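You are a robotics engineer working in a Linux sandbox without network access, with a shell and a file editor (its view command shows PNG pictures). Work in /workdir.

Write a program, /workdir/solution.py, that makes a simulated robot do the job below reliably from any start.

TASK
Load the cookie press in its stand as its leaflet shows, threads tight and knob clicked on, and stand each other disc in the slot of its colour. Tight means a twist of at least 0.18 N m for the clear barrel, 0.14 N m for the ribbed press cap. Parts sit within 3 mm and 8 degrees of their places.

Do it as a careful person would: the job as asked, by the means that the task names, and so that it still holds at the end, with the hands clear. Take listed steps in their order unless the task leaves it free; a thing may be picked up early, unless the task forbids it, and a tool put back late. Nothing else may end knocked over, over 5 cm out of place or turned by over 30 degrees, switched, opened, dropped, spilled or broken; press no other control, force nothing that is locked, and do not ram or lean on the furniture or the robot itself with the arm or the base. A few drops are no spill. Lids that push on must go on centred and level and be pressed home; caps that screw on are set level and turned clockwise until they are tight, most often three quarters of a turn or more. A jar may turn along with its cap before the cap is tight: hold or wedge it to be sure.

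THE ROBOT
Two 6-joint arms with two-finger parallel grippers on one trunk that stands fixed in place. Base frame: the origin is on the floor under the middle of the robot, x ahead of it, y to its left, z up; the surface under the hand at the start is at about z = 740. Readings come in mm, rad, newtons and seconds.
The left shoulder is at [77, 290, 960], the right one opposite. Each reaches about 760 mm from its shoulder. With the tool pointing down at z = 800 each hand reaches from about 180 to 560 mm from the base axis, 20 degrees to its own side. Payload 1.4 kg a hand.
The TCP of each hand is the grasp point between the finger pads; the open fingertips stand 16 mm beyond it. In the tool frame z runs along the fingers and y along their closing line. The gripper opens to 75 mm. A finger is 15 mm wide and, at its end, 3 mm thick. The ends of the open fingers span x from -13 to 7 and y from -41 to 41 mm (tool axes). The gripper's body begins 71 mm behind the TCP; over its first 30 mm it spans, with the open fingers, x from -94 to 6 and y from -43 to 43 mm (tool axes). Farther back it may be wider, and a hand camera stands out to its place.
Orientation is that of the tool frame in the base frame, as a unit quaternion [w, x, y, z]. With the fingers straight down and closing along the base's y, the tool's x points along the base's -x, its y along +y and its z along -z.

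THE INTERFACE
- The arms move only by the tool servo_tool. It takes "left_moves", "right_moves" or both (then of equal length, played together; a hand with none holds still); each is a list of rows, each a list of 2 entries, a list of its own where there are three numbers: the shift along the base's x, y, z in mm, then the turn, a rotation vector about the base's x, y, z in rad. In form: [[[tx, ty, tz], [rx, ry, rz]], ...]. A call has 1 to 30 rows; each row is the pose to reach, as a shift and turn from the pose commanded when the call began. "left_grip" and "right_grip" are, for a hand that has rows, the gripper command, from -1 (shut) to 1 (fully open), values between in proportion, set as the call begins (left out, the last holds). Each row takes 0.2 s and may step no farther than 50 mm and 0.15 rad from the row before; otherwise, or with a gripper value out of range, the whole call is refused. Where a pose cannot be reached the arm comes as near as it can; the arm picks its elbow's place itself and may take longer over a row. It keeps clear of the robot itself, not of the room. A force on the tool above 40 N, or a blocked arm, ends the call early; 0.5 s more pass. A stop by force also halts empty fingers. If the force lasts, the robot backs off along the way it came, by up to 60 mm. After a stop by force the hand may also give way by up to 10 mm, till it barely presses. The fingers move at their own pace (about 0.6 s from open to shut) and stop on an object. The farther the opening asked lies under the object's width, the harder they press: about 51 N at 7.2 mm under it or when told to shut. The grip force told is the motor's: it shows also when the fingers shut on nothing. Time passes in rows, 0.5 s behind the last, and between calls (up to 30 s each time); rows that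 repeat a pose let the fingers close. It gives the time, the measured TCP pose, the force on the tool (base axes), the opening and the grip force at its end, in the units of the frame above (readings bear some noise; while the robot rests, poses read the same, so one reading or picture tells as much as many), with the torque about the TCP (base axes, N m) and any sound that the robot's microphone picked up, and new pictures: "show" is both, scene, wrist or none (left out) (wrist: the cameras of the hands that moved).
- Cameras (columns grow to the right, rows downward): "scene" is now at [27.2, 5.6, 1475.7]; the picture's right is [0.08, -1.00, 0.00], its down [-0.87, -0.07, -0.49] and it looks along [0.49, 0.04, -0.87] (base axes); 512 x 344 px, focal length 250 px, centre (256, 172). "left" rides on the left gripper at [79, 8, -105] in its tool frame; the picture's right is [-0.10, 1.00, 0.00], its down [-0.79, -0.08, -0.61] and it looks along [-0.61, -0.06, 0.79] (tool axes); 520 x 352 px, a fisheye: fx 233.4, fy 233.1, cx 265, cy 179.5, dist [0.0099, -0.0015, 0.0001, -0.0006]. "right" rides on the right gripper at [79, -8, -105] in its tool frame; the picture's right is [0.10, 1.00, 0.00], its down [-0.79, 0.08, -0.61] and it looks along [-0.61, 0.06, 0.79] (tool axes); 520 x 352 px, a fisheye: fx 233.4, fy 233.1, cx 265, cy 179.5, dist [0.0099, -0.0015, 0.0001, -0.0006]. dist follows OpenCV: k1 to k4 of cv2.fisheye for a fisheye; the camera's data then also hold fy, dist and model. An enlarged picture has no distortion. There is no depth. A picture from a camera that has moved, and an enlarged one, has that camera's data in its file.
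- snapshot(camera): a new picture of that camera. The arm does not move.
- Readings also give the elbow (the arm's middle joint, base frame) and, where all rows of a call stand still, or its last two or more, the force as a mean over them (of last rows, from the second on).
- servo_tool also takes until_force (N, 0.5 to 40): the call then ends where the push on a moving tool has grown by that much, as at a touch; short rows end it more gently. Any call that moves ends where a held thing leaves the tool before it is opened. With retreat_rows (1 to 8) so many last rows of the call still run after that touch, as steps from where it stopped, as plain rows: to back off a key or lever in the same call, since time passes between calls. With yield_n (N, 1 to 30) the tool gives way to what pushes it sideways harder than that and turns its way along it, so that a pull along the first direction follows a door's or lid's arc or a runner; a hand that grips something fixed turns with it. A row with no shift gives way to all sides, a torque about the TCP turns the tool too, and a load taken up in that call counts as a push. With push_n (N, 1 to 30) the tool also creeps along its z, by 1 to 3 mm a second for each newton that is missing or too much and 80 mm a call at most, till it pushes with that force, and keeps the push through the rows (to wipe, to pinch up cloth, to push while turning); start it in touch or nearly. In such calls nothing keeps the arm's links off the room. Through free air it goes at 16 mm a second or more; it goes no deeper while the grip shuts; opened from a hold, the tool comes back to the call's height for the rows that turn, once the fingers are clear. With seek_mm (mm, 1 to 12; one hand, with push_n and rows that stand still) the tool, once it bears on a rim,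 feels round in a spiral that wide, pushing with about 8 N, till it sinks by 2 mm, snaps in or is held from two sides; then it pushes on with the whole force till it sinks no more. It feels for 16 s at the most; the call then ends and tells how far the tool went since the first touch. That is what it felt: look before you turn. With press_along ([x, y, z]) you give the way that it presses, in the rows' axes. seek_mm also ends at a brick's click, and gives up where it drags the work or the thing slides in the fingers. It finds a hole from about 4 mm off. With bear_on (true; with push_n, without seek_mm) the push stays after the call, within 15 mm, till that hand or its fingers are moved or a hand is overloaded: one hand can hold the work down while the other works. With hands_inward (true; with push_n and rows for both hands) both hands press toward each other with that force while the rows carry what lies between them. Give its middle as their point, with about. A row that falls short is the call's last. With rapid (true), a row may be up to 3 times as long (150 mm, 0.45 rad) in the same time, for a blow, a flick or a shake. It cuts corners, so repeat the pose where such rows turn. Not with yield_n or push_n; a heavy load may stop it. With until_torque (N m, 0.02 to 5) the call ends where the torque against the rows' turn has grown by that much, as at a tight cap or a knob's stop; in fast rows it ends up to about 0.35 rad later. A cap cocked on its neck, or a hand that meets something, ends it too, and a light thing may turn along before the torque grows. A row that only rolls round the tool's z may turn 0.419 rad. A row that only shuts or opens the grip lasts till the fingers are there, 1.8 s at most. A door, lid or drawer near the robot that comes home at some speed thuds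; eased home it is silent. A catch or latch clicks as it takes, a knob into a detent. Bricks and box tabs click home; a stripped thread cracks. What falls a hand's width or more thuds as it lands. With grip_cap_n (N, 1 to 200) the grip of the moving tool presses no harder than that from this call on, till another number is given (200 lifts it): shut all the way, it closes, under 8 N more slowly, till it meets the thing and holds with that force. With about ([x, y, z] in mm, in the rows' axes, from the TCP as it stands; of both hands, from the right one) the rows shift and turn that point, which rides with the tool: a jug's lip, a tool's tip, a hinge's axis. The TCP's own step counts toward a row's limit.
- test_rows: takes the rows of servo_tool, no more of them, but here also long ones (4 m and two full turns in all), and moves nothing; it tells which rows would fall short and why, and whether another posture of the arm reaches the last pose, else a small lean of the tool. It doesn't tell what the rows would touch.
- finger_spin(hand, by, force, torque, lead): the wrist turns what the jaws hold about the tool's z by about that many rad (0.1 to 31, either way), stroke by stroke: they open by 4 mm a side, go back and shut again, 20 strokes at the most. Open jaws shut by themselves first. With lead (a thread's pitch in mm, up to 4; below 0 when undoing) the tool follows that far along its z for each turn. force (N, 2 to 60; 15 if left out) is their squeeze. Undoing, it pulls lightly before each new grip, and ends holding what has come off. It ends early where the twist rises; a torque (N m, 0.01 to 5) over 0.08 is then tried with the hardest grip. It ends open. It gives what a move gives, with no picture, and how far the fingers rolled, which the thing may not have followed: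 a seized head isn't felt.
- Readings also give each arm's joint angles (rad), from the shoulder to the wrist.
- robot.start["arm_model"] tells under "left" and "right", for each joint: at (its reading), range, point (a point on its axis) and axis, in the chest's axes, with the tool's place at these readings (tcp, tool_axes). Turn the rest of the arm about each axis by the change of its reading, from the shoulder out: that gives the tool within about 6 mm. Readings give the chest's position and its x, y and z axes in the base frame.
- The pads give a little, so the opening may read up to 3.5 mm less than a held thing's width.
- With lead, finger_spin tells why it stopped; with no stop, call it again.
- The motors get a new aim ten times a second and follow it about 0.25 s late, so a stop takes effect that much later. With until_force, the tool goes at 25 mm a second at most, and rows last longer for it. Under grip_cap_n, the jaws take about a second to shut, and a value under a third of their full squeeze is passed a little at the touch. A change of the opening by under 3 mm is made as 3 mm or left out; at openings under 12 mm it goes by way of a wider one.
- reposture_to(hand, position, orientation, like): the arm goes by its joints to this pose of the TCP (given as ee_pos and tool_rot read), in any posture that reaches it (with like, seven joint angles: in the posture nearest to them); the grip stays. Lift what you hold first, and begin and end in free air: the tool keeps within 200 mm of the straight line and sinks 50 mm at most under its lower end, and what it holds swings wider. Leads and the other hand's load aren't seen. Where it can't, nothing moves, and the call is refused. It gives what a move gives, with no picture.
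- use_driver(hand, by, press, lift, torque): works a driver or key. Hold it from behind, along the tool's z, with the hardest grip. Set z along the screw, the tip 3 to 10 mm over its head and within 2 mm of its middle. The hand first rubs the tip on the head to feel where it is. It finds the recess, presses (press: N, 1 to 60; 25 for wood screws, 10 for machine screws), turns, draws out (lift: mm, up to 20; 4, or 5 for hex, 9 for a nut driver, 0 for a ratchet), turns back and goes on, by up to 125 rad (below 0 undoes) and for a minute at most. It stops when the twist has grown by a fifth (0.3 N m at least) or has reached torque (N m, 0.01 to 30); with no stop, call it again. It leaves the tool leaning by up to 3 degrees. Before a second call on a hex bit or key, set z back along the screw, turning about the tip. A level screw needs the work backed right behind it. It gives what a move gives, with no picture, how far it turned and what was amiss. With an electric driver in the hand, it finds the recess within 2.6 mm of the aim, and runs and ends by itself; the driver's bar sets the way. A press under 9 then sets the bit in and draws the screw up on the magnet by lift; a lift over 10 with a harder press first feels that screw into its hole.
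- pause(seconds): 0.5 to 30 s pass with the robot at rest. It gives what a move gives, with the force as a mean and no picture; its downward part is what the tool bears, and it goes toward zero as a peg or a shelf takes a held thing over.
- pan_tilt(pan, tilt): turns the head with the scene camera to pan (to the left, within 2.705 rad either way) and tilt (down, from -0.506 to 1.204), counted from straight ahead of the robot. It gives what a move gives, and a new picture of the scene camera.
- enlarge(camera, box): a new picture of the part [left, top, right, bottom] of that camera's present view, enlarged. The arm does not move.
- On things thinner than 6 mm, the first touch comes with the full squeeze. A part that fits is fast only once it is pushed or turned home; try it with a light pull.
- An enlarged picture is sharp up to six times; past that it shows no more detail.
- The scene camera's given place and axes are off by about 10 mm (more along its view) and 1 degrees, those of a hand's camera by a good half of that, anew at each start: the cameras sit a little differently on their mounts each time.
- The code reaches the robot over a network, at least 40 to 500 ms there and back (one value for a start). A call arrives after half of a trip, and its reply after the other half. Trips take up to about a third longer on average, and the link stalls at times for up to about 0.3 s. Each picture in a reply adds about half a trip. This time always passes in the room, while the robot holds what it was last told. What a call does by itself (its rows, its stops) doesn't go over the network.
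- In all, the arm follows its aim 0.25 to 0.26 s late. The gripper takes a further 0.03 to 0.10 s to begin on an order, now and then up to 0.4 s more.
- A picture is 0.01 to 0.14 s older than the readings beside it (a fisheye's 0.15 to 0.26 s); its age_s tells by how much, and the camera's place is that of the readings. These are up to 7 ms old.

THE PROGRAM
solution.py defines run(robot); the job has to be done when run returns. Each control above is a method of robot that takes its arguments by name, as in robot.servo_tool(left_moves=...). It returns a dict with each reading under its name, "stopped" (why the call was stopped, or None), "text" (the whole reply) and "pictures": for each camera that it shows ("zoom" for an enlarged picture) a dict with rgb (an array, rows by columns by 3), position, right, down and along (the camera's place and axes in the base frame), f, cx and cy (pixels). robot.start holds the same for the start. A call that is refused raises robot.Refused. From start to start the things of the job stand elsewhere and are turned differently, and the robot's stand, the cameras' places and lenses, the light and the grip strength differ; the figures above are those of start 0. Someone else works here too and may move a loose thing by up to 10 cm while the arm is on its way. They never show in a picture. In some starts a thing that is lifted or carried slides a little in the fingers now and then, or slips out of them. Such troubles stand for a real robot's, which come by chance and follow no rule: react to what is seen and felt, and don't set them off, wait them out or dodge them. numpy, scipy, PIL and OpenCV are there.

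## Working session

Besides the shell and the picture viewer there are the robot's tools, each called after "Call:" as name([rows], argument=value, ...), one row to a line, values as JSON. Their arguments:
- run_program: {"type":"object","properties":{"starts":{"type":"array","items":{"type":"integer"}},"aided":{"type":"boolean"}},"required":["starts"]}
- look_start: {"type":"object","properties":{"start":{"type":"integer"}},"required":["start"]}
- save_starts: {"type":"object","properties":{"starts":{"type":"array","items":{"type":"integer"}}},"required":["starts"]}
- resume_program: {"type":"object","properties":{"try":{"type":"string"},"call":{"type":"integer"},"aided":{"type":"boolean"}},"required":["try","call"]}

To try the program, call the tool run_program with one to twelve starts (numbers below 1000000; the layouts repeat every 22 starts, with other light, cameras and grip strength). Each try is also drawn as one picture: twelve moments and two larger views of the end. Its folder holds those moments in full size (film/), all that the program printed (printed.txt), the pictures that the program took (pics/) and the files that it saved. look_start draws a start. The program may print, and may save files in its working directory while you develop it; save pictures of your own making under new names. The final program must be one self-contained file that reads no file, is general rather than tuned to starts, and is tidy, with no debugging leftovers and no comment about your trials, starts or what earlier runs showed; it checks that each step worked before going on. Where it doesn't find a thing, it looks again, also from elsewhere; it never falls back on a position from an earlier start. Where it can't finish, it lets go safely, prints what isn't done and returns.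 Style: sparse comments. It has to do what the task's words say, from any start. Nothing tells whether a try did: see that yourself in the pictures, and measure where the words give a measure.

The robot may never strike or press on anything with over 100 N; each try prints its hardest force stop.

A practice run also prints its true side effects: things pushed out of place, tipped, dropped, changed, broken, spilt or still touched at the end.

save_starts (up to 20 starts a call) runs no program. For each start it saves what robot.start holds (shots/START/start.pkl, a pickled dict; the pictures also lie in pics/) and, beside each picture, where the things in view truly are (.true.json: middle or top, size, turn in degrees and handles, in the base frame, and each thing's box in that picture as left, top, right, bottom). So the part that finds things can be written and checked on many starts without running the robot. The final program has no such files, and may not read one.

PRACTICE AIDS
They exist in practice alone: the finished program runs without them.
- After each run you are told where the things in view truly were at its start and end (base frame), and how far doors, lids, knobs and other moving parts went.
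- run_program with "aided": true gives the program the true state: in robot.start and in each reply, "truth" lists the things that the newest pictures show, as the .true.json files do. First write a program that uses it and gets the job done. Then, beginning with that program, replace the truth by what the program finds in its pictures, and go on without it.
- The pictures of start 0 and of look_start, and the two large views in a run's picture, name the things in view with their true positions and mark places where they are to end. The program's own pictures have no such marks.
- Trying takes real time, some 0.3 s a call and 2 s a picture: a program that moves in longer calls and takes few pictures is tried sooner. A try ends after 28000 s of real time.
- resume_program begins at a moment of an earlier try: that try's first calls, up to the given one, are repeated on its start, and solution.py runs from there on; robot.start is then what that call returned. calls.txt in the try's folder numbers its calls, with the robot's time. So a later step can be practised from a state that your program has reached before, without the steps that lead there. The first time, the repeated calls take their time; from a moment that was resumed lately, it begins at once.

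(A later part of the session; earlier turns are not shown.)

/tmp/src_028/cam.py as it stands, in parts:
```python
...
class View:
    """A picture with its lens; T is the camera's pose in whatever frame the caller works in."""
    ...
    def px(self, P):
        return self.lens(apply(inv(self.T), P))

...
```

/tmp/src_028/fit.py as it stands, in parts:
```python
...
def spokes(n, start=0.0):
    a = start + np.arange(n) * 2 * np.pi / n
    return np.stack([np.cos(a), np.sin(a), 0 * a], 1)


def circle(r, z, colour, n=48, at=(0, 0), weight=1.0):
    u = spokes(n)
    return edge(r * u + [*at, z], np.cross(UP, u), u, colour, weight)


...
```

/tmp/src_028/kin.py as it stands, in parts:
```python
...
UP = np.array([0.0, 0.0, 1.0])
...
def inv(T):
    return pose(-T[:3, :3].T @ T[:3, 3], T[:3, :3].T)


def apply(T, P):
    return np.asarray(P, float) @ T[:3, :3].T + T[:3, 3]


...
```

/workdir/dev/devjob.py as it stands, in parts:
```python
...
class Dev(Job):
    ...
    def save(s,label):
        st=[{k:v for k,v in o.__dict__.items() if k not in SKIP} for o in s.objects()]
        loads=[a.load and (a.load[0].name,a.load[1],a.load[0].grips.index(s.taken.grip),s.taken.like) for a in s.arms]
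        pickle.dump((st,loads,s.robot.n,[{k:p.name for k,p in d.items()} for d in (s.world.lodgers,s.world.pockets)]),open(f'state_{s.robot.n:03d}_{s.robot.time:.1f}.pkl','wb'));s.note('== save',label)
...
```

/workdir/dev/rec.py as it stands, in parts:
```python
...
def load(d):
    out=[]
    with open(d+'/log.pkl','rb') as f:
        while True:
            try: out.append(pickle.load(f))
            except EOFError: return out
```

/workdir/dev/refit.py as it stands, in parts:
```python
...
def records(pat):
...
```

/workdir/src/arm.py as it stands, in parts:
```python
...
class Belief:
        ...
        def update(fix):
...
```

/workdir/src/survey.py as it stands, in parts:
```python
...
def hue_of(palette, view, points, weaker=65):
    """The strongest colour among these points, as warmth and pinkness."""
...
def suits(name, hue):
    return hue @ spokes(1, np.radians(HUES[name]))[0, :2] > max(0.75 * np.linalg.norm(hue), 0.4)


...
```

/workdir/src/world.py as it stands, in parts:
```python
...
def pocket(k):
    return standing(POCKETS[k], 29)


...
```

```bash
cd /workdir && cat dev/devjob.py dev/rec.py dev/refit.py dev/sol_main.py; ls runs/036_start87 runs/036_start87/fits | head -40
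```

```text
import sys;sys.path[:0]=['/workdir/src','/workdir/dev']
from job import *
from rec import Rec
from bundle import crop
import pickle,glob,os,time,traceback
from PIL import Image
def fmt(w):
    if isinstance(w,np.ndarray) and w.shape==(6,): return '[%.1f %.1f %.1f|%.1f %.1f %.1f]'%(*w[:3],*np.degrees(w[3:]))
    if isinstance(w,np.ndarray): return str(w.round(1).tolist())
    if isinstance(w,(float,np.floating)): return '%.2f'%w
    return str(w)[:330]
SKIP={'either_way','results','claims','rests','lag','radius','height','robot','belief','world','survey','arms','parts','shape','grips','points','body','planes','cover','likes','stand_shape','holder_shape','sheets','load','reply','lens','log','k','force','stand_points','lodgers','pockets','taken','flip'}
class Dev(Job):
    def __init__(s,robot):
        super().__init__(robot);s.log=open('notes.txt','w');s.k=0;os.makedirs('fits',exist_ok=True)
    def note(s,*w,fix=None,shape=None,view=None,blocks=(),was=None,prior=None,arm=None):
        t=f'{s.robot.n:3d} {s.robot.time:5.0f} '+' '.join(map(fmt,w))
        if fix is not None:
            t+=f' sup {fix.support:.2f}/{fix.count} '+fmt(between(was,fix.T));s.k+=1
            Image.fromarray(crop(view,shape,fix.T,blocks)).save(f'fits/{s.robot.n:03d}_{s.k}_{w[0].replace(" ","_")}.jpg',quality=88)
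            with open('fits.pkl','ab') as f: pickle.dump((s.robot.n,w[0],{k:v for k,v in view.__dict__.items() if k!='blurred'},fix.T,was,blocks,dict(prior=prior,cov=fix.cov,support=fix.support,x=s.belief.x.copy(),arm=arm and {k:np.copy(getattr(arm,k)) for k in('side','q','way','bend','mount','width','command')})),f)
        print(t,file=s.log,flush=True)
    def objects(s): return [s,s.belief,s.world,s.survey,*s.arms,*s.world.parts.values()]
    def save(s,label):
        st=[{k:v for k,v in o.__dict__.items() if k not in SKIP} for o in s.objects()]
        loads=[a.load and (a.load[0].name,a.load[1],a.load[0].grips.index(s.taken.grip),s.taken.like) for a in s.arms]
        pickle.dump((st,loads,s.robot.n,[{k:p.name for k,p in d.items()} for d in (s.world.lodgers,s.world.pockets)]),open(f'state_{s.robot.n:03d}_{s.robot.time:.1f}.pkl','wb'));s.note('== save',label)
    def restore(s,f):
        data,loads,n,lodgers=pickle.load(open(f,'rb'))
        for o,d in zip(s.objects(),data): o.__dict__.update({k:v for k,v in d.items() if k not in SKIP})
        if getattr(s.survey,'rest',None) is not None and s.world.rest is None: s.world.rest=s.survey.rest
        for a,l in zip(s.arms,loads):
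            a.load=l and (s.world.parts[l[0]],l[1])
            if l: s.taken=Option(0,a,a.load[0].grips[l[2]],l[3])
        s.world.lodgers,s.world.pockets=({k:s.world.parts[p] for k,p in d.items()} for d in lodgers)
        s.robot.n=n;s.note('restored',f)
def make(robot,cls=None,state=None):
    """A job for a fresh start, or for a resumed one."""
    r=Rec(robot);t=robot.start['time_s']
    if t==0: return (cls or Dev)(r),False
    st=os.getcwd().split('start')[-1]
    fs=[f for f in glob.glob(f'/workdir/runs/*_start{st}/state_*.pkl') if -.1<t-float(f[:-4].split('_')[-1])<25]
    now=robot.start
    fs=[f for f in sorted(fs,key=lambda f:(float(f[:-4].split('_')[-1]),f)) if np.abs(pickle.load(open(f,'rb'))[0][4]['read'][:3,3]-now['left_ee_pos']).max()<3]
    first=[d for d in sorted(glob.glob(f'/workdir/runs/*_start{st}/log.pkl')) if os.path.getsize(d)>1e5 and pickle.load(open(d,'rb'))[2]['time_s']==0][-1]
    r.start=pickle.load(open(first,'rb'))[2]
    j=(cls or Dev)(r);j.restore(state or fs[-1])
    for a in j.arms: a.take(now)
    return j,True
def offline(run,n=None):
    """The job as saved in a run, at the last save up to call n."""
    from rec import load
    d=glob.glob('/workdir/runs/'+run)[-1];log=load(d)
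    class R: start=log[0][2];n=0;time=0
    cwd=os.getcwd();os.makedirs('/tmp/off',exist_ok=True);os.chdir('/tmp/off');j=Dev(R)
    j.restore([f for f in sorted(glob.glob(d+'/state_*')) if n is None or int(f.split('_')[-2])<=n][-1]);os.chdir(cwd)
    return j,log
import pickle,os
class Rec:
    """Wraps the robot and stores every call and reply."""
    def __init__(s,robot):
        s._r=robot;s.start=robot.start;s.Refused=robot.Refused;s.n=0;s.time=robot.start['time_s'];s.tag=None
        s._f=open('log.pkl','wb');pickle.dump(('start',{},robot.start,None),s._f);s._f.flush()
    def __getattr__(s,name):
        f=getattr(s._r,name)
        def call(**kw):
            s.n+=1;r=f(**kw);s.time=r.get('time_s',s.time)
            pickle.dump((name,kw,r,s.tag),s._f);s._f.flush();s.tag=None
            return r
        return call
def load(d):
    out=[]
    with open(d+'/log.pkl','rb') as f:
        while True:
            try: out.append(pickle.load(f))
            except EOFError: return out
import sys,pickle,glob;sys.path[:0]=['/workdir/src','/workdir/dev']
from job import *
from devjob import fmt
from bundle import crop
from PIL import Image
def records(pat):
    for d in sorted(glob.glob('/workdir/runs/'+pat)):
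        try: f=open(d+'/fits.pkl','rb')
        except FileNotFoundError: continue
        while True:
            try: n,name,vd,T,was,blocks,*more=pickle.load(f)
            except EOFError: break
            v=View.__new__(View);v.__dict__.update(vd)
            yield d.split('/')[-1],n,name,v,T,was,blocks,(more[0] if more else {})
P=make_parts()
import sys;sys.path[:0]=['/workdir/src','/workdir/dev']
from devjob import *
def run(robot):
    j,resumed=make(robot)
    try:
        if not resumed: j.start()
        j.work()
        j.note('DONE')
    except Exception as e:
        j.note('CRASH',repr(e));print(traceback.format_exc()[-400:] if not isinstance(e,Trouble) else e);j.give_up()
runs/036_start87:
calls.txt
film
film.png
fits
fits.pkl
log.pkl
notes.txt
pics
printed.txt
solution.py
state_018_34.7.pkl
state_042_70.2.pkl
state_067_106.8.pkl
state_086_138.2.pkl
state_131_248.3.pkl
state_155_285.5.pkl
state_180_325.4.pkl
state_198_360.1.pkl
state_238_453.9.pkl
state_277_513.5.pkl
state_305_558.6.pkl
state_330_593.1.pkl
state_341_605.7.pkl
state_348_632.8.pkl
state_359_650.7.pkl
state_370_673.9.pkl
state_381_692.0.pkl
state_388_717.6.pkl
state_399_737.2.pkl

runs/036_start87/fits:
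011_1_stand.jpg
013_2_stand.jpg
016_3_stand.jpg
018_4_stand.jpg
020_5_nozzle_ring.jpg
031_6_held_nozzle_ring.jpg
031_7_stand.jpg
033_8_held_nozzle_ring.jpg
```

```bash
cd /workdir && . dev/env; cat > /tmp/t.py <<'E'
from refit import *
for d,n,name,v,T,was,blocks,ex in records('036_start87'):
    if n==332 and name=='holder':
        im=np.ascontiguousarray(v.rgb.astype(np.uint8)); k=2
        im=cv2.resize(im,None,fx=k,fy=k,interpolation=cv2.INTER_CUBIC)
        for j in range(4):
            S=T@pocket(j)
            eye = apply(inv(S), v.T[:3, 3]) * [1, 1, 0]
            rim = spokes(90) * 23
            rim = rim[(np.abs(rim @ S[2, :3] + 3) < 6) & (rim @ np.cross(S[2, :3], UP) * (eye @ np.cross(S[2, :3], UP)) > 0)]
            for p in v.px(apply(S, np.vstack([rim + z * UP for z in (-2.5,5.5)]))): cv2.circle(im,tuple(((p+.5)*k).astype(int).tolist()),1,(255,0,0),-1)
        Image.fromarray(im).save('/tmp/a.png')
E
python3 /tmp/t.py; cat src/cam.py src/fit.py
```

```text
from kin import *
import cv2


class View:
    """A picture with its lens; T is the camera's pose in whatever frame the caller works in."""

    def __init__(self, pic, T=None):
        self.rgb = np.asarray(pic['rgb'])
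        self.f, self.fy = pic['f'], pic.get('fy', pic['f'])
        self.c = np.array([pic['cx'], pic['cy']]) - 0.5
        self.k = pic['dist'] if pic.get('model') == 'fisheye' else None
        u, _, vt = np.linalg.svd(np.array([pic['right'], pic['down'], pic['along']]).T)
        self.T = pose(pic['position'], u @ vt) if T is None else T
        self.h, self.w = self.rgb.shape[:2]

    def lens(self, P):
        x, y, z = P[..., 0], P[..., 1], P[..., 2]
        if self.k is None:
            s = 1 / np.maximum(z, 1.0)
        else:
            r = np.hypot(x, y) + 1e-9
            t = np.arctan2(r, z)
            s = t * (1 + np.polyval([*self.k[::-1], 0], t * t)) / r
        return np.stack([self.f * s * x, self.fy * s * y], -1) + self.c

    def px(self, P):
        return self.lens(apply(inv(self.T), P))

    def rays(self, uv):
        m = (np.asarray(uv, float) - self.c) / [self.f, self.fy]
        if self.k is None:
            d = np.concatenate([m, np.ones_like(m[..., :1])], -1)
        else:
            r = np.linalg.norm(m, axis=-1, keepdims=True) + 1e-9
            t = r
            for _ in range(4):
                t = r / (1 + np.polyval([*self.k[::-1], 0], t * t))
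            d = np.concatenate([m / r * np.sin(t), np.cos(t)], -1)
        return d / np.linalg.norm(d, axis=-1, keepdims=True) @ self.T[:3, :3].T

    def hit(self, uv, z):
        d = self.rays(uv)
        return self.T[:3, 3] + d * ((z - self.T[2, 3]) / d[..., 2:])
from cam import *
from scipy.spatial import ConvexHull, cKDTree

# colour directions in which the inner side of an edge stands out
BRIGHT = np.array([1, 1, 1]) / 1.7
DARK = -BRIGHT
RED = np.array([1, -2, 1]) / 2.0
GREEN = -RED
WARM = np.array([1, 0, -1]) / 1.2
COOL = -WARM
ANY = np.zeros(3)


def edge(P, along, out, colour, weight=1.0):
    """Rows of: point, tangent, outward direction, colour direction, weight."""
    P = np.atleast_2d(P)
    return np.hstack([P] + [np.broadcast_to(np.asarray(a, float), (len(P), k))
                            for a, k in ((along, 3), (out, 3), (colour, 3), (weight, 1))])


def line(a, b, out, colour, n=8, weight=1.0):
    a, b = np.asarray(a, float), np.asarray(b, float)
    t = np.linspace(0.08, 0.92, n)[:, None]
    return edge(a + t * (b - a), (b - a) / np.linalg.norm(b - a), out, colour, weight)


def outline(corners, colour, n=8, weight=1.0):
    c = np.asarray(corners, float)
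    return np.vstack([line(a, b, np.cross(b - a, UP) / np.linalg.norm(b - a), colour, n, weight)
                      for a, b in zip(c, np.roll(c, -1, 0))])


def spokes(n, start=0.0):
    a = start + np.arange(n) * 2 * np.pi / n
    return np.stack([np.cos(a), np.sin(a), 0 * a], 1)


def circle(r, z, colour, n=48, at=(0, 0), weight=1.0):
    u = spokes(n)
    return edge(r * u + [*at, z], np.cross(UP, u), u, colour, weight)


def hexagon(flats, z, at=(0, 0)):
    return spokes(6, np.pi / 6) * flats / np.sqrt(3) + [*at, z]


def flanks(r, z0, z1, eye, colour, n=10, weight=1.0):
    """The two outlines of an upright cylinder as seen from eye."""
    d = max(np.hypot(*eye[:2]), r * 1.001)
    rows = []
    for s in (-1, 1):
        u = spokes(1, np.arctan2(eye[1], eye[0]) + s * np.arccos(r / d))[0]
        rows.append(line(r * u + z0 * UP, r * u + z1 * UP, u, colour, n, weight))
    return np.vstack(rows)


def moved(T, E):
    R = T[:3, :3]
    return np.hstack([apply(T, E[:, :3]), E[:, 3:6] @ R.T, E[:, 6:9] @ R.T, E[:, 9:]])


def solid(points):
    return np.unique(ConvexHull(points).equations.round(5), axis=0)


def prism(corners, z0, z1):
    return solid(np.array([[c[0], c[1], z] for c in corners for z in (z0, z1)]))


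def drum(r, z0, z1):
    return prism(spokes(20) * r, z0, z1)


def placed(T, solids):
    return [s @ inv(T) for s in solids]


def hidden(P, eye, solids):
    out = np.zeros(len(P), bool)
    for s in solids:
        a = s[:, :3] @ eye + s[:, 3]
        b = (P - eye) @ s[:, :3].T
        t = -a / np.where(np.abs(b) < 1e-9, 1e-9, b)
        enter = np.where(b < 0, t, 0).max(1)
        leave = np.where(b >= 0, t, 1).min(1)
        out |= np.maximum(enter, 0) < np.minimum(leave, 1)
    return out


def in_picture(view, T, E, blocks):
    """The edges of a part at T that the view can see, with their pixels and pixel normals."""
    eye = view.T[:3, 3]
    C = inv(view.T) @ T
    Pc = apply(C, E[:, :3])
    uv = view.lens(Pc)
    ok = (uv > 3).all(1) & (uv < [view.w - 4, view.h - 4]).all(1) & (Pc[:, 2] > 0.5 * np.linalg.norm(Pc, axis=1))
    ok[ok] = ~hidden(apply(T, E[ok, :3]), eye, blocks)
    E, Pc, uv = E[ok], Pc[ok], uv[ok]
    d = view.lens(Pc + 0.2 * E[:, 3:6] @ C[:3, :3].T) - uv
    n = np.stack([d[:, 1], -d[:, 0]], 1) / (np.linalg.norm(d, axis=1, keepdims=True) + 1e-9)
    n *= np.sign(((view.lens(Pc + 0.2 * E[:, 6:9] @ C[:3, :3].T) - uv) * n).sum(1, keepdims=True) + 1e-12)
    return E, uv, n


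def smooth(view, sigma, evened=False):
    """The blurred picture; evened, an edge in the shade counts nearly as much as in the light."""
    key = round(sigma, 1), evened
    store = view.__dict__.setdefault('blurred', {})
    if key not in store:
        image = cv2.GaussianBlur(view.rgb.astype(np.float32), (0, 0), key[0])
        store[key] = 22 * np.sqrt(image + 6) if evened else image
    return store[key]


def sample(image, uv):
    flat = uv.reshape(-1, 2).astype(np.float32)
    pad = -len(flat) % 256
    grid = np.vstack([flat, np.zeros((pad, 2), np.float32)]).reshape(-1, 256, 2)
    got = cv2.remap(image, grid, None, cv2.INTER_LINEAR, borderMode=cv2.BORDER_REPLICATE)
    return got.reshape(len(flat) + pad, -1)[:len(flat)].reshape(*uv.shape[:-1], -1)


def contrast(step, colour):
    """How well a colour step, inside less outside, suits each edge."""
    free = ~colour.any(-1)
    return np.where(free, np.linalg.norm(step, axis=-1) * 0.7, (step * colour).sum(-1))


def match(view, E, uv, n, reach):
    """Offset in pixels along each normal to the likeliest edge, and that edge's strength."""
    half = 3 if view.f > 600 else 2
    s = np.arange(-2 * np.ceil(reach) - half - 1, 2 * np.ceil(reach) + half + 2) / 2
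    profile = sample(smooth(view, 0.3 * half if reach < 6 else 1.2, True), uv[:, None] + s[:, None] * n[:, None])
    g = contrast(profile[:, :-2 * half] - profile[:, 2 * half:], E[:, None, 9:12])
    s = s[half:-half]
    peak = (g[:, 1:-1] >= g[:, :-2]) & (g[:, 1:-1] > g[:, 2:])
    merit = np.where(peak, np.sqrt(np.maximum(g[:, 1:-1], 0)) * np.exp(-(s[1:-1] / reach)**2), 0)
    k = merit.argmax(1) + 1
    a, b, c = (g[np.arange(len(g)), k + j] for j in (-1, 0, 1))
    shift = np.clip(0.5 * (a - c) / np.minimum(a - 2 * b + c, -1e-6), -1, 1)
    return s[k] + 0.5 * shift, np.where(merit.max(1) > 0, b, 0)


def nudge(T, x):
    """T shifted by x[:3] and turned by x[3:] about its own origin, both in the outer frame."""
    return pose(T[:3, 3] + x[:3], rot(x[3:]) @ T[:3, :3])


def between(A, B):
    return np.r_[B[:3, 3] - A[:3, 3], rotvec(B[:3, :3] @ A[:3, :3].T)]


def spread(xy, z, tilt, yaw):
    return np.diag(np.array([xy, xy, z, *np.radians([tilt, tilt, yaw])])**2)


class Fix:
    def __init__(self, T, cov, support, count, rms):
        self.T, self.cov, self.support, self.count, self.rms = T, cov, support, count, rms


def visible(shape, view, T, blocks):
    eye = apply(inv(T), view.T[:3, 3])
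    E = shape.edges(eye)
    E = E[E[:, 12] > 0]
    return in_picture(view, T, E[~hidden(E[:, :3], eye, shape.solids)], blocks)


def refine(shape, views, T, prior, blocks=(), reaches=(4, 2.5, 1.5, 1.0, 0.6, 0.6), guess=None, plain=False):
    """Fits a part's edges to pictures. reaches are search widths in mm; prior is the covariance about guess."""
    guess = T if guess is None else guess
    info0 = np.linalg.inv(prior)
    fix = Fix(T, prior, 0.0, 0, 9.0)
    for reach in reaches:
        J, r, w, scale = [], [], [], []
        for v in views:
            E, uv, n = visible(shape, v, T, blocks)
            if len(E) < 4:
                continue
            P = apply(T, E[:, :3])
            per_mm = v.f / np.median(np.linalg.norm(P - v.T[:3, 3], axis=1))
            width = max(reach * per_mm, 1.6)
            if reach < 0.7 or plain:
                E[:, 9:12] = ANY
            off, strength = match(v, E, uv, n, width)
            G = np.stack([((v.px(P + 0.1 * a) - uv) * n).sum(1) * 10 for a in np.eye(3)], 1)
            J.append(np.hstack([G, np.cross(P - T[:3, 3], G)]))
            r.append(off)
            w.append(E[:, 12] * np.clip((strength - 3) / 12, 0, 1))
            scale.append(np.full(len(E), width * 0.3))
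        if not J:
            return fix
        J, r, w, scale = map(np.concatenate, (J, r, w, scale))
        x = np.zeros(6)
        for _ in range(6):
            e = (r - J @ x) / scale
            k = w / (1 + e * e)**2 / scale**2 * 0.25
            info = J.T @ (J * k[:, None]) + info0
            x = np.linalg.solve(info, J.T @ (k * r) + info0 @ between(T, guess))
        T = nudge(T, x)
        good = (np.abs(e) < 1.5) & (w > 0.2)
        fix = Fix(T, np.linalg.inv(info), good.mean(), int(good.sum()),
                  float(np.sqrt(np.mean((e * scale)[good]**2))) if good.any() else 9.0)
    return fix


def slide(shape, view, T, radius, blocks=(), keep=3, plain=False):
    """Poses, shifted across the line of sight by up to radius mm, at which the part's edges suit the picture best."""
    E, uv, n = visible(shape, view, T, blocks)
    if len(E) < 8:
        return []
    pick = np.linspace(0, len(E) - 1, min(len(E), 160)).astype(int)
    E, n = E[pick], n[pick]
    P = apply(T, E[:, :3])
    sight = P.mean(0) - view.T[:3, 3]
    depth = np.linalg.norm(sight)
    a = np.cross(sight, view.T[:3, 1])
    a /= np.linalg.norm(a)
    b = np.cross(sight / depth, a)
    step = max(radius / 14, 1.2 * depth / view.f)
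    grid = np.arange(-np.ceil(radius / step), np.ceil(radius / step) + 1) * step
    shifts = grid[:, None, None] * a + grid[None, :, None] * b
    uv = view.px(P + shifts[:, :, None])
    width = step * view.f / depth
    image = smooth(view, 0.6 * width, True)
    g = contrast(sample(image, uv - width * n) - sample(image, uv + width * n), E[:, 9:12] * (not plain))
    score = (np.tanh(g / 30) @ E[:, 12] / E[:, 12].sum()).astype(np.float32)
    tops = np.argwhere(score >= cv2.dilate(score, np.ones((5, 5))))
    tops = sorted(tops, key=lambda i: -score[tuple(i)])[:keep]
    return [(float(score[tuple(i)]), pose(shifts[tuple(i)]) @ T) for i in tops]
```

View /tmp/a.png

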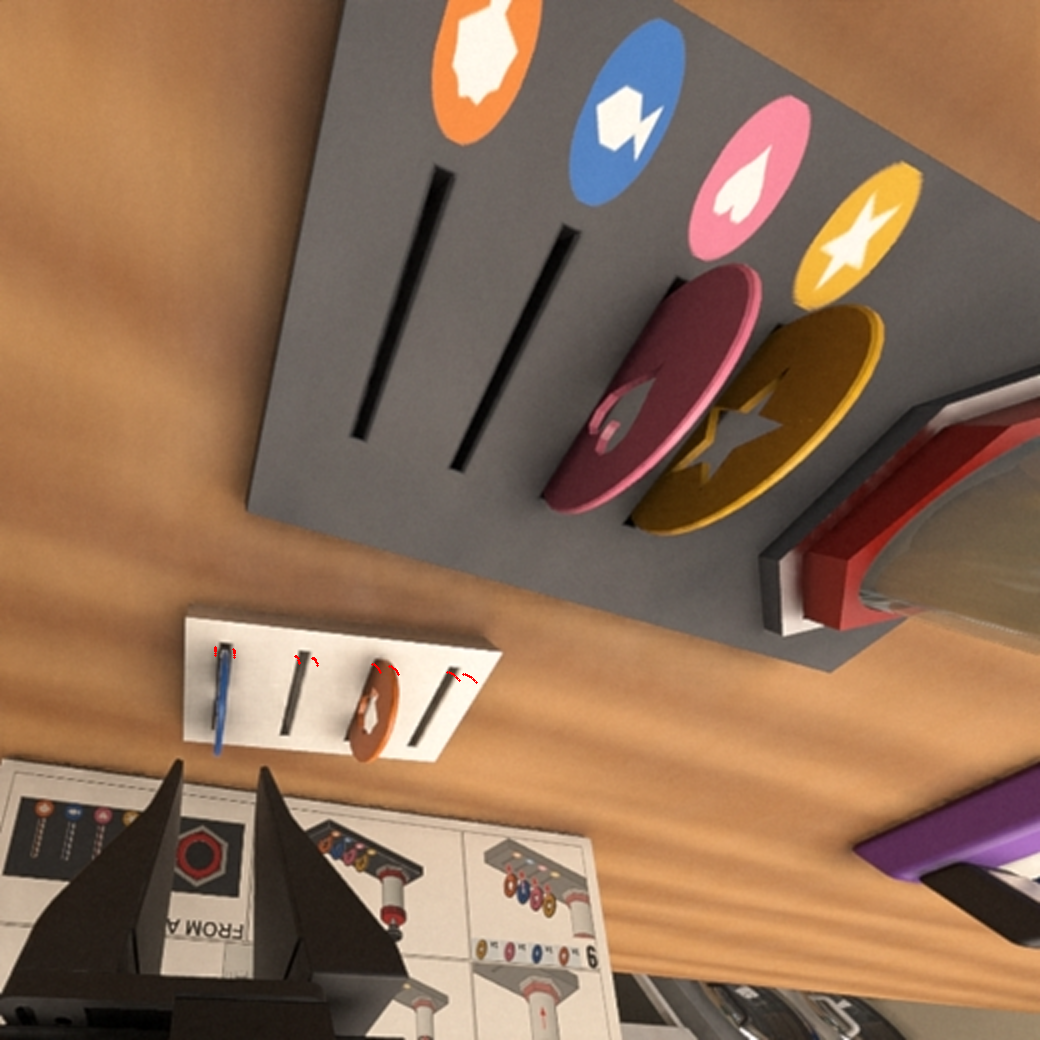

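```bash
cd /workdir && . dev/env; cat > dev/t_rim.py <<'E'
import sys;sys.path[:0]=['/workdir/src','/workdir/dev']
from devjob import *
from rec import load
from multiprocessing import Pool
def work(d):
    rows=[]
    try:
        st=sorted(glob.glob(d+'/state_*'));data=pickle.load(open(st[0],'rb'))[0]
        pal={a['side']:a['palette'] for a in data[4:6]}
        log=load(d)
        if log[0][2]['time_s']>0: return []
        f=open(d+'/fits.pkl','rb')
    except Exception as e: return []
    while True:
        try: n,name,vd,T,was,blocks,ex=pickle.load(f)
        except EOFError: break
        v=View.__new__(View);v.__dict__.update(vd)
        if name=='holder' and ex['support']>=0.4:
            tr={x['name']:np.array(x['centre']) for x in log[n][2].get('truth') or [] if x['name'] in HUES}
            hold=[x for x in log[n][2].get('truth') or [] if 'holder' in x['name']]
            if not hold: continue
            off=np.array(hold[0]['centre'])[:2]-T[:2,3]
            todo=[]
            for k in range(4):
                S=T@pocket(k);c=apply(S,1.5*UP);uv=v.px(c)
                if not((uv>30).all() and (uv<[v.w-30,v.h-30]).all()): continue
                who=[m for m,p in tr.items() if np.linalg.norm(p[:2]-off-c[:2])<9 and abs(p[2]-769)<3]
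                todo.append((who[0] if who else 'none',S,'pocket'))
        elif name.startswith('seated') and name[7:] in HUES and ex['support']>0.3:
            todo=[(name[7:],was,'slot')]
        else: continue
        p=pal[str(ex['arm']['side'])]
        for who,S,kind in todo:
            eye = apply(inv(S), v.T[:3, 3]) * [1, 1, 0]
            rim = spokes(90) * 23
            hs=[]
            for top,q in ((3,85),(10,85),(16,85),(22,85),(16,92)):
                r = rim[(rim @ S[2, :3] >-9)&(rim @ S[2, :3] <top) & (rim @ np.cross(S[2, :3], UP) * (eye @ np.cross(S[2, :3], UP)) > 0)]
                hs.append(hue_of(p, v, apply(S, np.vstack([r + z * UP for z in np.arange(-2.5, 6, 0.5)])), q))
            rows.append((who,kind,d[-11:],n,np.array(hs)))
    return rows
if __name__=='__main__':
    rows=sum(Pool(6).map(work,sorted(glob.glob('/workdir/runs/02[4578]_*')+glob.glob('/workdir/runs/03[46]_*'))),[])
    pickle.dump(rows,open('/tmp/rim.pkl','wb'))
    for kind in ('pocket','slot'):
      for w in list(HUES)+['none']:
        R=[r for r in rows if r[0]==w and r[1]==kind]
        if not R: continue
        print(kind,w,len(R),'own',[sum(bool(suits(w,r[4][i])) for r in R) if w!='none' else 0 for i in range(5)],'other',[sum(any(suits(o,r[4][i]) for o in HUES if o!=w) for r in R) for i in range(5)],'min',[round(min(np.linalg.norm(r[4][i]) for r in R),2) for i in range(5)])
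E
time python3 dev/t_rim.py
```

```text
pocket star disc 84 own [84, 84, 84, 84, 84] other [84, 84, 84, 84, 84] min [np.float64(1.29), np.float64(1.64), np.float64(1.88), np.float64(1.82), np.float64(2.02)]
pocket heart disc 109 own [109, 109, 109, 109, 109] other [8, 2, 1, 2, 1] min [np.float64(0.98), np.float64(1.12), np.float64(1.15), np.float64(1.18), np.float64(1.21)]
pocket fish disc 160 own [159, 160, 159, 155, 159] other [0, 0, 0, 0, 0] min [np.float64(0.23), np.float64(0.57), np.float64(0.14), np.float64(0.17), np.float64(0.19)]
pocket shell disc 183 own [183, 183, 183, 183, 183] other [164, 181, 182, 182, 182] min [np.float64(1.16), np.float64(1.25), np.float64(1.29), np.float64(1.28), np.float64(1.38)]
pocket none 302 own [0, 0, 0, 0, 0] other [21, 60, 93, 198, 104] min [np.float64(0.02), np.float64(0.02), np.float64(0.03), np.float64(0.02), np.float64(0.03)]
slot star disc 60 own [60, 60, 60, 60, 60] other [60, 60, 58, 58, 56] min [np.float64(1.73), np.float64(2.58), np.float64(3.11), np.float64(3.02), np.float64(3.26)]
slot heart disc 63 own [62, 62, 62, 61, 62] other [0, 0, 0, 1, 1] min [np.float64(0.24), np.float64(0.27), np.float64(0.26), np.float64(0.27), np.float64(0.27)]
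slot fish disc 56 own [56, 56, 56, 56, 56] other [0, 0, 0, 0, 0] min [np.float64(1.26), np.float64(1.37), np.float64(1.5), np.float64(1.29), np.float64(1.59)]
slot shell disc 57 own [57, 57, 57, 57, 57] other [57, 57, 57, 57, 57] min [np.float64(1.54), np.float64(2.3), np.float64(2.68), np.float64(2.65), np.float64(2.84)]
real	0m18.680s
user	0m8.908s
sys	0m5.739s
```

```bash
cd /workdir && . dev/env; cat > /tmp/t.py <<'E'
import pickle,numpy as np
rows=pickle.load(open('/tmp/rim.pkl','rb'))
for kind in ('pocket','slot'):
  for w in ('star disc','shell disc','heart disc','fish disc','none'):
    R=[r for r in rows if r[0]==w and r[1]==kind]
    if not R: continue
    for i in (0,1):
        A=np.array([r[4][i] for r in R]);a=(np.degrees(np.arctan2(A[:,1],A[:,0]))+90)%360-90
        print(kind,w,i,np.percentile(a,[0,2,50,98,100]).round(),np.percentile(np.hypot(*A.T),[0,2,50,90,98,100]).round(2))
print([r[:4] for r in rows if r[1]=='slot' and np.hypot(*r[4][0])<0.6])
E
python3 /tmp/t.py; cut -c1-170 runs/036_start83/notes.txt | awk '$1>=95 && $1<=375' | grep -v -E 'stroke |twist' | head -90
```

```text
pocket star disc 0 [-22. -22. -17. -14. -13.] [1.29 1.4  1.87 2.15 2.31 2.34]
pocket star disc 1 [-25. -24. -21. -17. -17.] [1.64 1.76 2.29 2.55 2.72 2.78]
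pocket shell disc 0 [ 3.  3. 11. 18. 21.] [1.16 1.31 1.7  2.02 2.15 2.24]
pocket shell disc 1 [-2. -2.  6. 15. 18.] [1.25 1.49 1.98 2.33 2.48 2.54]
pocket heart disc 0 [50. 51. 60. 70. 71.] [0.98 1.06 1.36 1.49 1.55 1.71]
pocket heart disc 1 [52. 54. 62. 71. 73.] [1.12 1.2  1.48 1.61 1.65 1.71]
pocket fish disc 0 [152. 160. 177. 182. 185.] [0.23 0.53 1.04 1.32 1.48 1.58]
pocket fish disc 1 [158. 166. 180. 186. 187.] [0.57 0.68 1.26 1.57 1.7  1.9 ]
pocket none 0 [-85. -63.  -9. 213. 239.] [0.02 0.05 0.19 0.38 1.43 2.67]
pocket none 1 [-84. -59.  -5. 209. 247.] [0.02 0.05 0.21 0.85 1.47 2.66]
slot star disc 0 [-29. -28. -26. -23. -18.] [1.73 2.81 3.23 3.49 3.54 3.55]
slot star disc 1 [-29. -29. -26. -24. -23.] [2.58 3.05 3.44 3.66 3.71 3.72]
slot shell disc 0 [-7. -7. -1. 13. 14.] [1.54 1.59 2.52 2.9  3.01 3.02]
slot shell disc 1 [-10.  -9.  -4.   2.   2.] [2.3  2.31 2.81 3.09 3.21 3.28]
slot heart disc 0 [ 60.  60.  70.  79. 184.] [0.24 1.26 1.66 1.77 1.83 1.84]
slot heart disc 1 [ 60.  60.  70.  76. 177.] [0.27 1.58 1.72 1.8  1.82 1.84]
slot fish disc 0 [178. 179. 188. 192. 194.] [1.26 1.3  1.78 2.05 2.16 2.21]
slot fish disc 1 [179. 180. 189. 193. 196.] [1.37 1.39 1.92 2.09 2.21 2.33]
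[('heart disc', 'slot', '027_start68', 394)]
 97   145 at grasp [-0.4 0.4 0.3|0.0 -0.0 0.1]
 98   147 gripped 2.40 21.40 [0.6 -0.5 0.9|-0.2 -0.2 0.0]
101   151 stand sup 0.53/62 [0.3 2.2 2.1|0.2 0.2 0.3]
101   151 stand sup 0.52/61 [0.3 2.2 1.7|-0.1 0.2 0.3]
103   154 stand sup 0.61/63 [-0.4 0.3 -0.8|0.1 0.1 0.0]
103   154 poised [1.0 -2.3 8.1|-0.6 -0.7 0.0]
104   156 dipped [-0.8 0.2 -7.2|0.2 -0.1 0.1] [-1.7, 2.9, 1.7]
105   157 down [-1.2 -0.1 -0.1|0.4 0.2 -0.0] [-0.8, 0.1, 3.1] []
106   158 pressed [-1.7 -0.4 0.4|-0.1 0.1 -0.3] [4.1, -5.8, 2.0] []
110   162 stand sup 0.56/60 [0.1 -0.7 2.1|-0.1 -0.1 -0.2]
110   162 stand sup 0.53/57 [0.2 -0.8 2.1|-0.1 -0.1 -0.2]
110   162 seated star disc sup 0.94/29 [-0.1 0.3 0.2|0.1 0.0 0.3]
110   162 == save fish disc
110   162 plan fish disc right faces 0 0.20 0.01 3 None
113   175 holder sup 0.81/66 [0.4 1.6 2.7|0.4 -0.1 -0.3]
113   175 hue [-0.8, 0.0]
117   181 at grasp [-0.0 0.7 0.3|0.2 -0.2 -0.1]
118   183 gripped 2.40 17.60 [1.1 1.4 -0.1|0.4 -0.6 0.0]
121   187 stand sup 0.57/47 [0.0 0.9 1.8|0.1 -0.0 0.0]
121   187 stand sup 0.58/48 [0.1 0.9 1.8|0.1 -0.0 0.0]
123   189 stand sup 0.73/60 [0.6 0.3 -0.1|0.0 -0.1 -0.1]
129   196 poised [-0.3 -1.0 2.6|0.2 -0.5 0.3]
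130   198 dipped [-3.9 -1.3 -6.0|0.1 0.9 0.3] [-2.1, -0.2, 0.6]
131   199 down [-0.5 -0.2 -0.0|0.2 0.1 -0.1] [-1.2, 0.0, 2.4] []
132   200 pressed [-0.4 -0.4 -0.4|0.1 0.1 -0.1] [-1.9, -1.5, 4.3] []
136   204 stand sup 0.64/54 [-0.5 -0.2 0.7|-0.0 -0.0 0.1]
136   204 seated fish disc sup 0.60/31 [-0.6 -0.1 -1.7|-0.4 -0.1 -0.0]
136   204 == save shell disc
136   204 plan shell disc left faces 0 0.06 0.27 0 None
139   215 holder sup 0.75/85 [1.4 0.8 -0.6|0.0 -0.2 0.4]
139   215 hue [1.4, 0.4]
142   219 at grasp [-0.1 0.4 1.7|0.1 -0.2 0.1]
143   222 gripped 2.40 17.20 [-0.3 -0.2 1.9|-0.1 -0.1 0.1]
146   225 stand sup 0.65/88 [0.7 -0.2 0.8|-0.1 -0.1 -0.1]
148   227 stand sup 0.52/62 [-0.5 -0.6 -0.2|-0.0 0.0 0.0]
148   227 stand sup 0.68/81 [-0.9 -0.8 0.1|-0.1 0.1 -0.1]
153   233 poised [-0.3 0.1 0.8|-0.1 -0.2 -0.1]
154   235 dipped [-1.4 0.5 -2.5|0.1 0.3 -0.2] [-4.1, 4.0, 1.9]
155   236 down [-0.6 0.2 -0.4|-0.0 0.0 -0.1] [-0.2, -0.4, 1.3] []
156   237 pressed [-0.6 0.6 -1.2|0.2 0.1 0.2] [-1.4, 1.1, 3.0] []
160   241 stand sup 0.67/88 [0.8 -0.4 1.2|-0.1 -0.1 -0.0]
160   241 seated shell disc sup 0.94/29 [0.1 0.4 0.4|-0.0 -0.0 0.4]
160   241 == save clear barrel
162   245 clear barrel sup 0.90/72 [-0.1 0.0 -0.0|-0.0 -0.0 0.9]
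164   245 ends -0.37 [-1.0, 0.2, -0.0]
164   245 plan clear barrel left side 62 0.49 0.50 None [[0.0, 460.0], [0.0, 260.0], [1.0, 740.0]]
166   251 clear barrel sup 0.84/67 [-1.3 1.4 -0.1|0.0 0.1 0.3]
169   256 at grasp [-0.4 1.1 -0.2|0.1 0.2 0.1]
170   257 gripped 47.40 39.30 [-0.3 1.0 -0.1|0.1 0.2 0.1]
173   263 slid 0 50 60
173   263 held clear barrel sup 0.39/60 [-1.2 -1.2 2.9|-1.5 -1.9 0.0]
175   266 set down [4.9 0.4 3.1|-0.0 -1.5 0.1]
178   270 == save clear barrel
178   270 plan clear barrel left above 0 0.00 0.13 None None
180   275 clear barrel sup 0.53/100 [3.4 -1.7 -3.3|0.0 -0.2 -0.0]
184   280 at grasp [-0.8 -0.1 0.6|0.3 0.4 -0.2]
185   282 gripped 45.70 39.30 [0.4 -0.2 0.7|0.2 0.1 -0.2]
188   286 slid 0 91 108
188   286 held clear barrel sup 0.65/108 [0.5 0.3 1.2|0.2 -0.4 0.0]
188   286 stand sup 0.87/145 [-0.5 -0.6 1.1|-0.1 0.0 -0.2]
190   288 held clear barrel sup 0.72/121 [-0.0 0.1 0.1|0.0 -0.0 0.0]
190   288 stand sup 0.82/137 [1.3 -0.7 1.3|-0.1 -0.1 0.0]
196   295 poised [1.1 -0.6 3.3|-0.7 -0.8 -0.1]
197   297 dipped [1.7 -1.2 -2.6|-0.5 -0.5 -0.1] [-3.5, 2.2, 2.2]
198   299 down [2.1 -1.1 8.9|-0.4 -0.6 -0.1] [5.2, -4.5, 8.5] []
199   300 pressed [1.6 -1.2 8.6|-0.5 -0.5 -0.0] [-2.8, 2.6, 5.8] []
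199   300 strokes 100 -100
236   436 TROUBLE the thread of the clear barrel does not take
239   440 stand sup 0.80/123 [-0.9 -1.1 0.7|-0.1 0.1 -0.1]
239   440 seated clear barrel sup 0.17/26 [0.9 0.0 -1.6|0.8 7.3 -0.0]
248   449 survey {'clear barrel': [402, -6, 786, 90], 'dough log': [215, -254, 765, 0], 'piston': [288, -198, 779, 0], 'press cap': [446, -248, 748, 0], 'palm knob': [291
248   449 == save clear barrel
250   469 leaning 0.62 0.71 3
250   469 clear barrel sup 0.62/47 [-4.8 -3.1 -0.0|0.0 -0.0 -4.9]
252   469 ends 0.04 [0.8, 0.7, 0.0]
252   469 plan clear barrel right side -62 3.68 0.49 None [[0.5, 276.2], [0.9, 158.9], [0.0, 764.0]]
255   498 leaning 0.49 0.66 1
255   498 clear barrel sup 0.66/48 [-2.7 8.6 3.4|2.1 -2.3 4.1]
258   503 at grasp [-0.7 -0.2 0.7|0.0 0.1 -0.0]
259   504 gripped 45.70 37.40 [0.4 -1.2 1.7|-0.2 -0.4 -0.3]
262   509 slid 0 46 65
262   509 held clear barrel sup 0.36/65 [-0.1 3.3 0.6|0.2 -0.1 0.5]
264   512 set down [-1.2 -1.2 5.5|-0.4 0.1 0.3]
267   516 == save clear barrel
270   526 leaning 0.68 0.88 1
270   526 clear barrel sup 0.88/70 [1.0 -4.8 -2.1|-0.9 0.6 -1.4]
270   526 plan clear barrel left side 62 0.87 0.50 None [[0.0, 460.0], [0.0, 260.0], [1.0, 740.0]]
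272   533 leaning 0.95 0.93 1
272   533 clear barrel sup 0.95/76 [-0.6 0.1 0.1|0.1 -0.0 0.2]
275   538 at grasp [-0.3 0.8 0.8|0.5 0.1 -0.0]
```

```bash
cd /workdir && . dev/env; cut -c1-190 runs/036_start83/notes.txt | awk '$1>=199 && $1<=236' | head -24; cut -c1-170 runs/036_start83/notes.txt | awk '$1>=276 && $1<=440' | grep -v -E ' stand sup|twist|held|at grasp|poised' | awk '!/stroke /||++k%6==1'; cat dev/tr.py
```

```text
199   300 pressed [1.6 -1.2 8.6|-0.5 -0.5 -0.0] [-2.8, 2.6, 5.8] []
199   300 strokes 100 -100
200   304 stroke [-1.5 7.4 10.1|0.9 1.5 -99.8] None [15.0, -4.0, 6.0] [5.0, -5.2, 4.2] []
205   323 stroke [-9.4 3.8 -0.6|-1.1 2.5 -100.1] None [12.0, 3.0, 6.0] [7.4, -7.4, -0.5] []
210   342 stroke [-9.3 4.4 -2.2|-1.0 2.5 -99.8] None [5.0, 1.0, 8.0] [4.1, -3.9, -0.3] []
215   361 stroke [-10.9 4.5 -4.8|-1.3 2.6 -99.8] None [9.0, 5.0, 6.0] [3.8, -4.2, 0.6] []
220   379 stroke [-10.2 4.5 -6.5|-1.1 2.6 -99.8] None [9.0, 2.0, 7.0] [4.7, -4.2, 0.1] []
225   397 stroke [-9.2 4.7 -8.0|-0.8 2.5 -99.8] None [0.0, 1.0, 9.0] [1.9, -2.4, -1.3] []
230   416 stroke [-9.6 4.4 -7.4|-1.0 2.5 -100.0] None [12.0, 8.0, 1.0] [5.3, -3.4, 0.8] []
235   435 stroke [-10.1 4.9 -9.1|-1.0 2.5 -99.7] None [-2.0, 0.0, 4.0] [-0.6, -1.3, -0.4] []
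236   436 TROUBLE the thread of the clear barrel does not take
276   539 gripped 45.70 39.60 [-0.1 0.8 0.8|0.4 -0.0 -0.1]
279   545 slid 0 49 64
281   549 set down [7.4 -1.2 8.5|-0.3 -2.9 -0.1]
284   553 == save clear barrel
286   556 leaning 0.43 0.43 1
286   556 clear barrel sup 0.43/80 [2.5 -0.3 -2.8|0.4 -0.1 -0.0]
286   556 plan clear barrel left above 0 0.00 0.14 None None
288   561 leaning 0.57 0.57 1
288   561 clear barrel sup 0.57/108 [1.6 -0.5 -0.6|-0.1 -0.1 -0.0]
294   570 gripped 46.90 38.10 [0.4 -0.1 1.1|0.0 0.2 -0.0]
306   586 dipped [-0.4 1.5 -3.9|0.0 0.2 -0.1] [-1.7, 1.1, 0.9]
307   587 down [1.0 0.1 -0.1|0.0 0.2 0.2] [0.4, 0.6, 0.9] []
308   589 pressed [1.4 -0.5 -1.6|-0.0 -0.1 0.1] [8.0, -5.6, 2.4] []
308   589 strokes 100 -100
309   595 stroke [-1.4 -0.6 -1.3|-0.1 0.2 -99.5] None [0.0, -9.0, 13.0] [1.1, -1.1, 3.1] []
339   707 stroke [-1.6 -1.2 0.8|-0.3 0.1 -99.8] None [6.0, 1.0, 5.0] [7.1, -5.7, 4.1] []
345   727 TROUBLE the thread of the clear barrel does not take
351   738 survey {'clear barrel': False, 'dough log': [215, -254, 765, 0], 'piston': [288, -198, 779, 0], 'press cap': [445, -247, 748, 0], 'palm knob': [291, -62, 754, 0
351   738 == save clear barrel
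351   738 plan clear barrel left above 0 0.00 0.00 None [[0.0, 460.0], [-0.0, 260.0], [-1.0, 835.0]]
353   760 slid 0 73 104
355   763 set down [-0.3 -0.8 -2.5|0.1 0.1 -0.2]
358   767 == save clear barrel
360   769 leaning 0.47 0.47 1
360   769 clear barrel sup 0.47/88 [-1.5 0.0 -2.4|0.5 -0.2 -0.0]
360   769 plan clear barrel left side 62 0.50 0.60 None [[0.0, 260.0], [1.0, 92.5], [0.0, 764.0]]
362   790 leaning 0.43 0.58 1
362   790 clear barrel sup 0.58/87 [1.6 0.3 14.3|0.1 0.8 0.0]
366   796 gripped 47.10 37.00 [-0.2 -0.8 0.6|-0.3 -0.2 -0.0]
369   802 slid 0 35 52
371   806 set down [-1.5 1.6 1.9|0.5 0.4 -0.1]
374   810 == save clear barrel
376   813 leaning 0.86 0.88 1
376   813 clear barrel sup 0.86/69 [0.4 11.5 -0.0|-0.0 0.0 -0.1]
376   813 plan clear barrel left above 48 1.99 3.35 None None
378   820 leaning 0.83 0.89 1
378   820 clear barrel sup 0.83/70 [2.5 1.6 -0.1|-0.0 0.0 -0.1]
382   826 gripped 46.80 37.70 [0.0 0.0 -1.6|0.2 0.1 -0.1]
385   833 slid 0 61 91
387   836 slid 0 85 97
394   844 dipped [-2.9 1.4 -4.0|-0.4 -1.4 0.1] [-2.2, 1.9, 2.2]
395   846 down [1.2 -1.2 5.8|-0.4 -0.8 -0.0] [-5.9, 3.5, 3.5] []
396   847 pressed [0.8 -0.8 5.5|-0.4 -0.5 -0.1] [-3.8, 1.4, 4.3] []
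396   847 strokes 80 -90
413   909 stroke [0.9 -0.9 -1.6|-0.8 0.5 -49.3] stopped in row 22 (left hand): the torque grew by the amount asked; the commanded pose is now the measured one [14.0, 2.0,
421   918 seated clear barrel sup 0.42/66 [0.0 0.1 0.6|0.5 0.1 0.0]
421   918 == save clear barrel
421   918 == save dough log
421   918 plan dough log right above -12 0.46 1.40 None None
424   930 dough log sup 0.73/105 [2.8 -0.1 -0.3|-0.6 0.5 0.0]
428   937 gripped 38.10 7.00 [-0.4 0.6 -0.9|0.1 -0.3 0.0]
435   950 dipped [0.7 -0.4 -10.2|-0.8 0.6 0.0] [-1.1, -2.2, 0.7]
436   952 down [0.5 -0.5 1.9|-0.1 0.2 0.0] [3.0, 4.1, 0.2] []
439   954 seated dough log sup 0.24/30 [1.6 -0.2 0.5|1.8 9.3 1.1]
439   954 == save dough log
439   954 == save piston
439   954 plan piston right above 24 0.43 0.36 None None
import sys,numpy as np
from rec import load
log=load('/workdir/runs/'+sys.argv[1]);a,b=int(sys.argv[2]),int(sys.argv[3]);side=sys.argv[4]
for i in range(a,min(b+1,len(log))):
    k,kw,r,t=log[i]
    tr=[x for x in r.get('truth') or [] if any(n in x['name'] for n in sys.argv[5:])]
    print(i,k[:5],r.get(side+'_ee_pos',''),r.get(side+'_width',''),r.get(side+'_force',''),' '.join('%s%s t%s'%(x['name'][:5],[int(c) for c in x['centre']],x.get('tilt')) for x in tr),(r.get('stopped') or '')[:30])
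```

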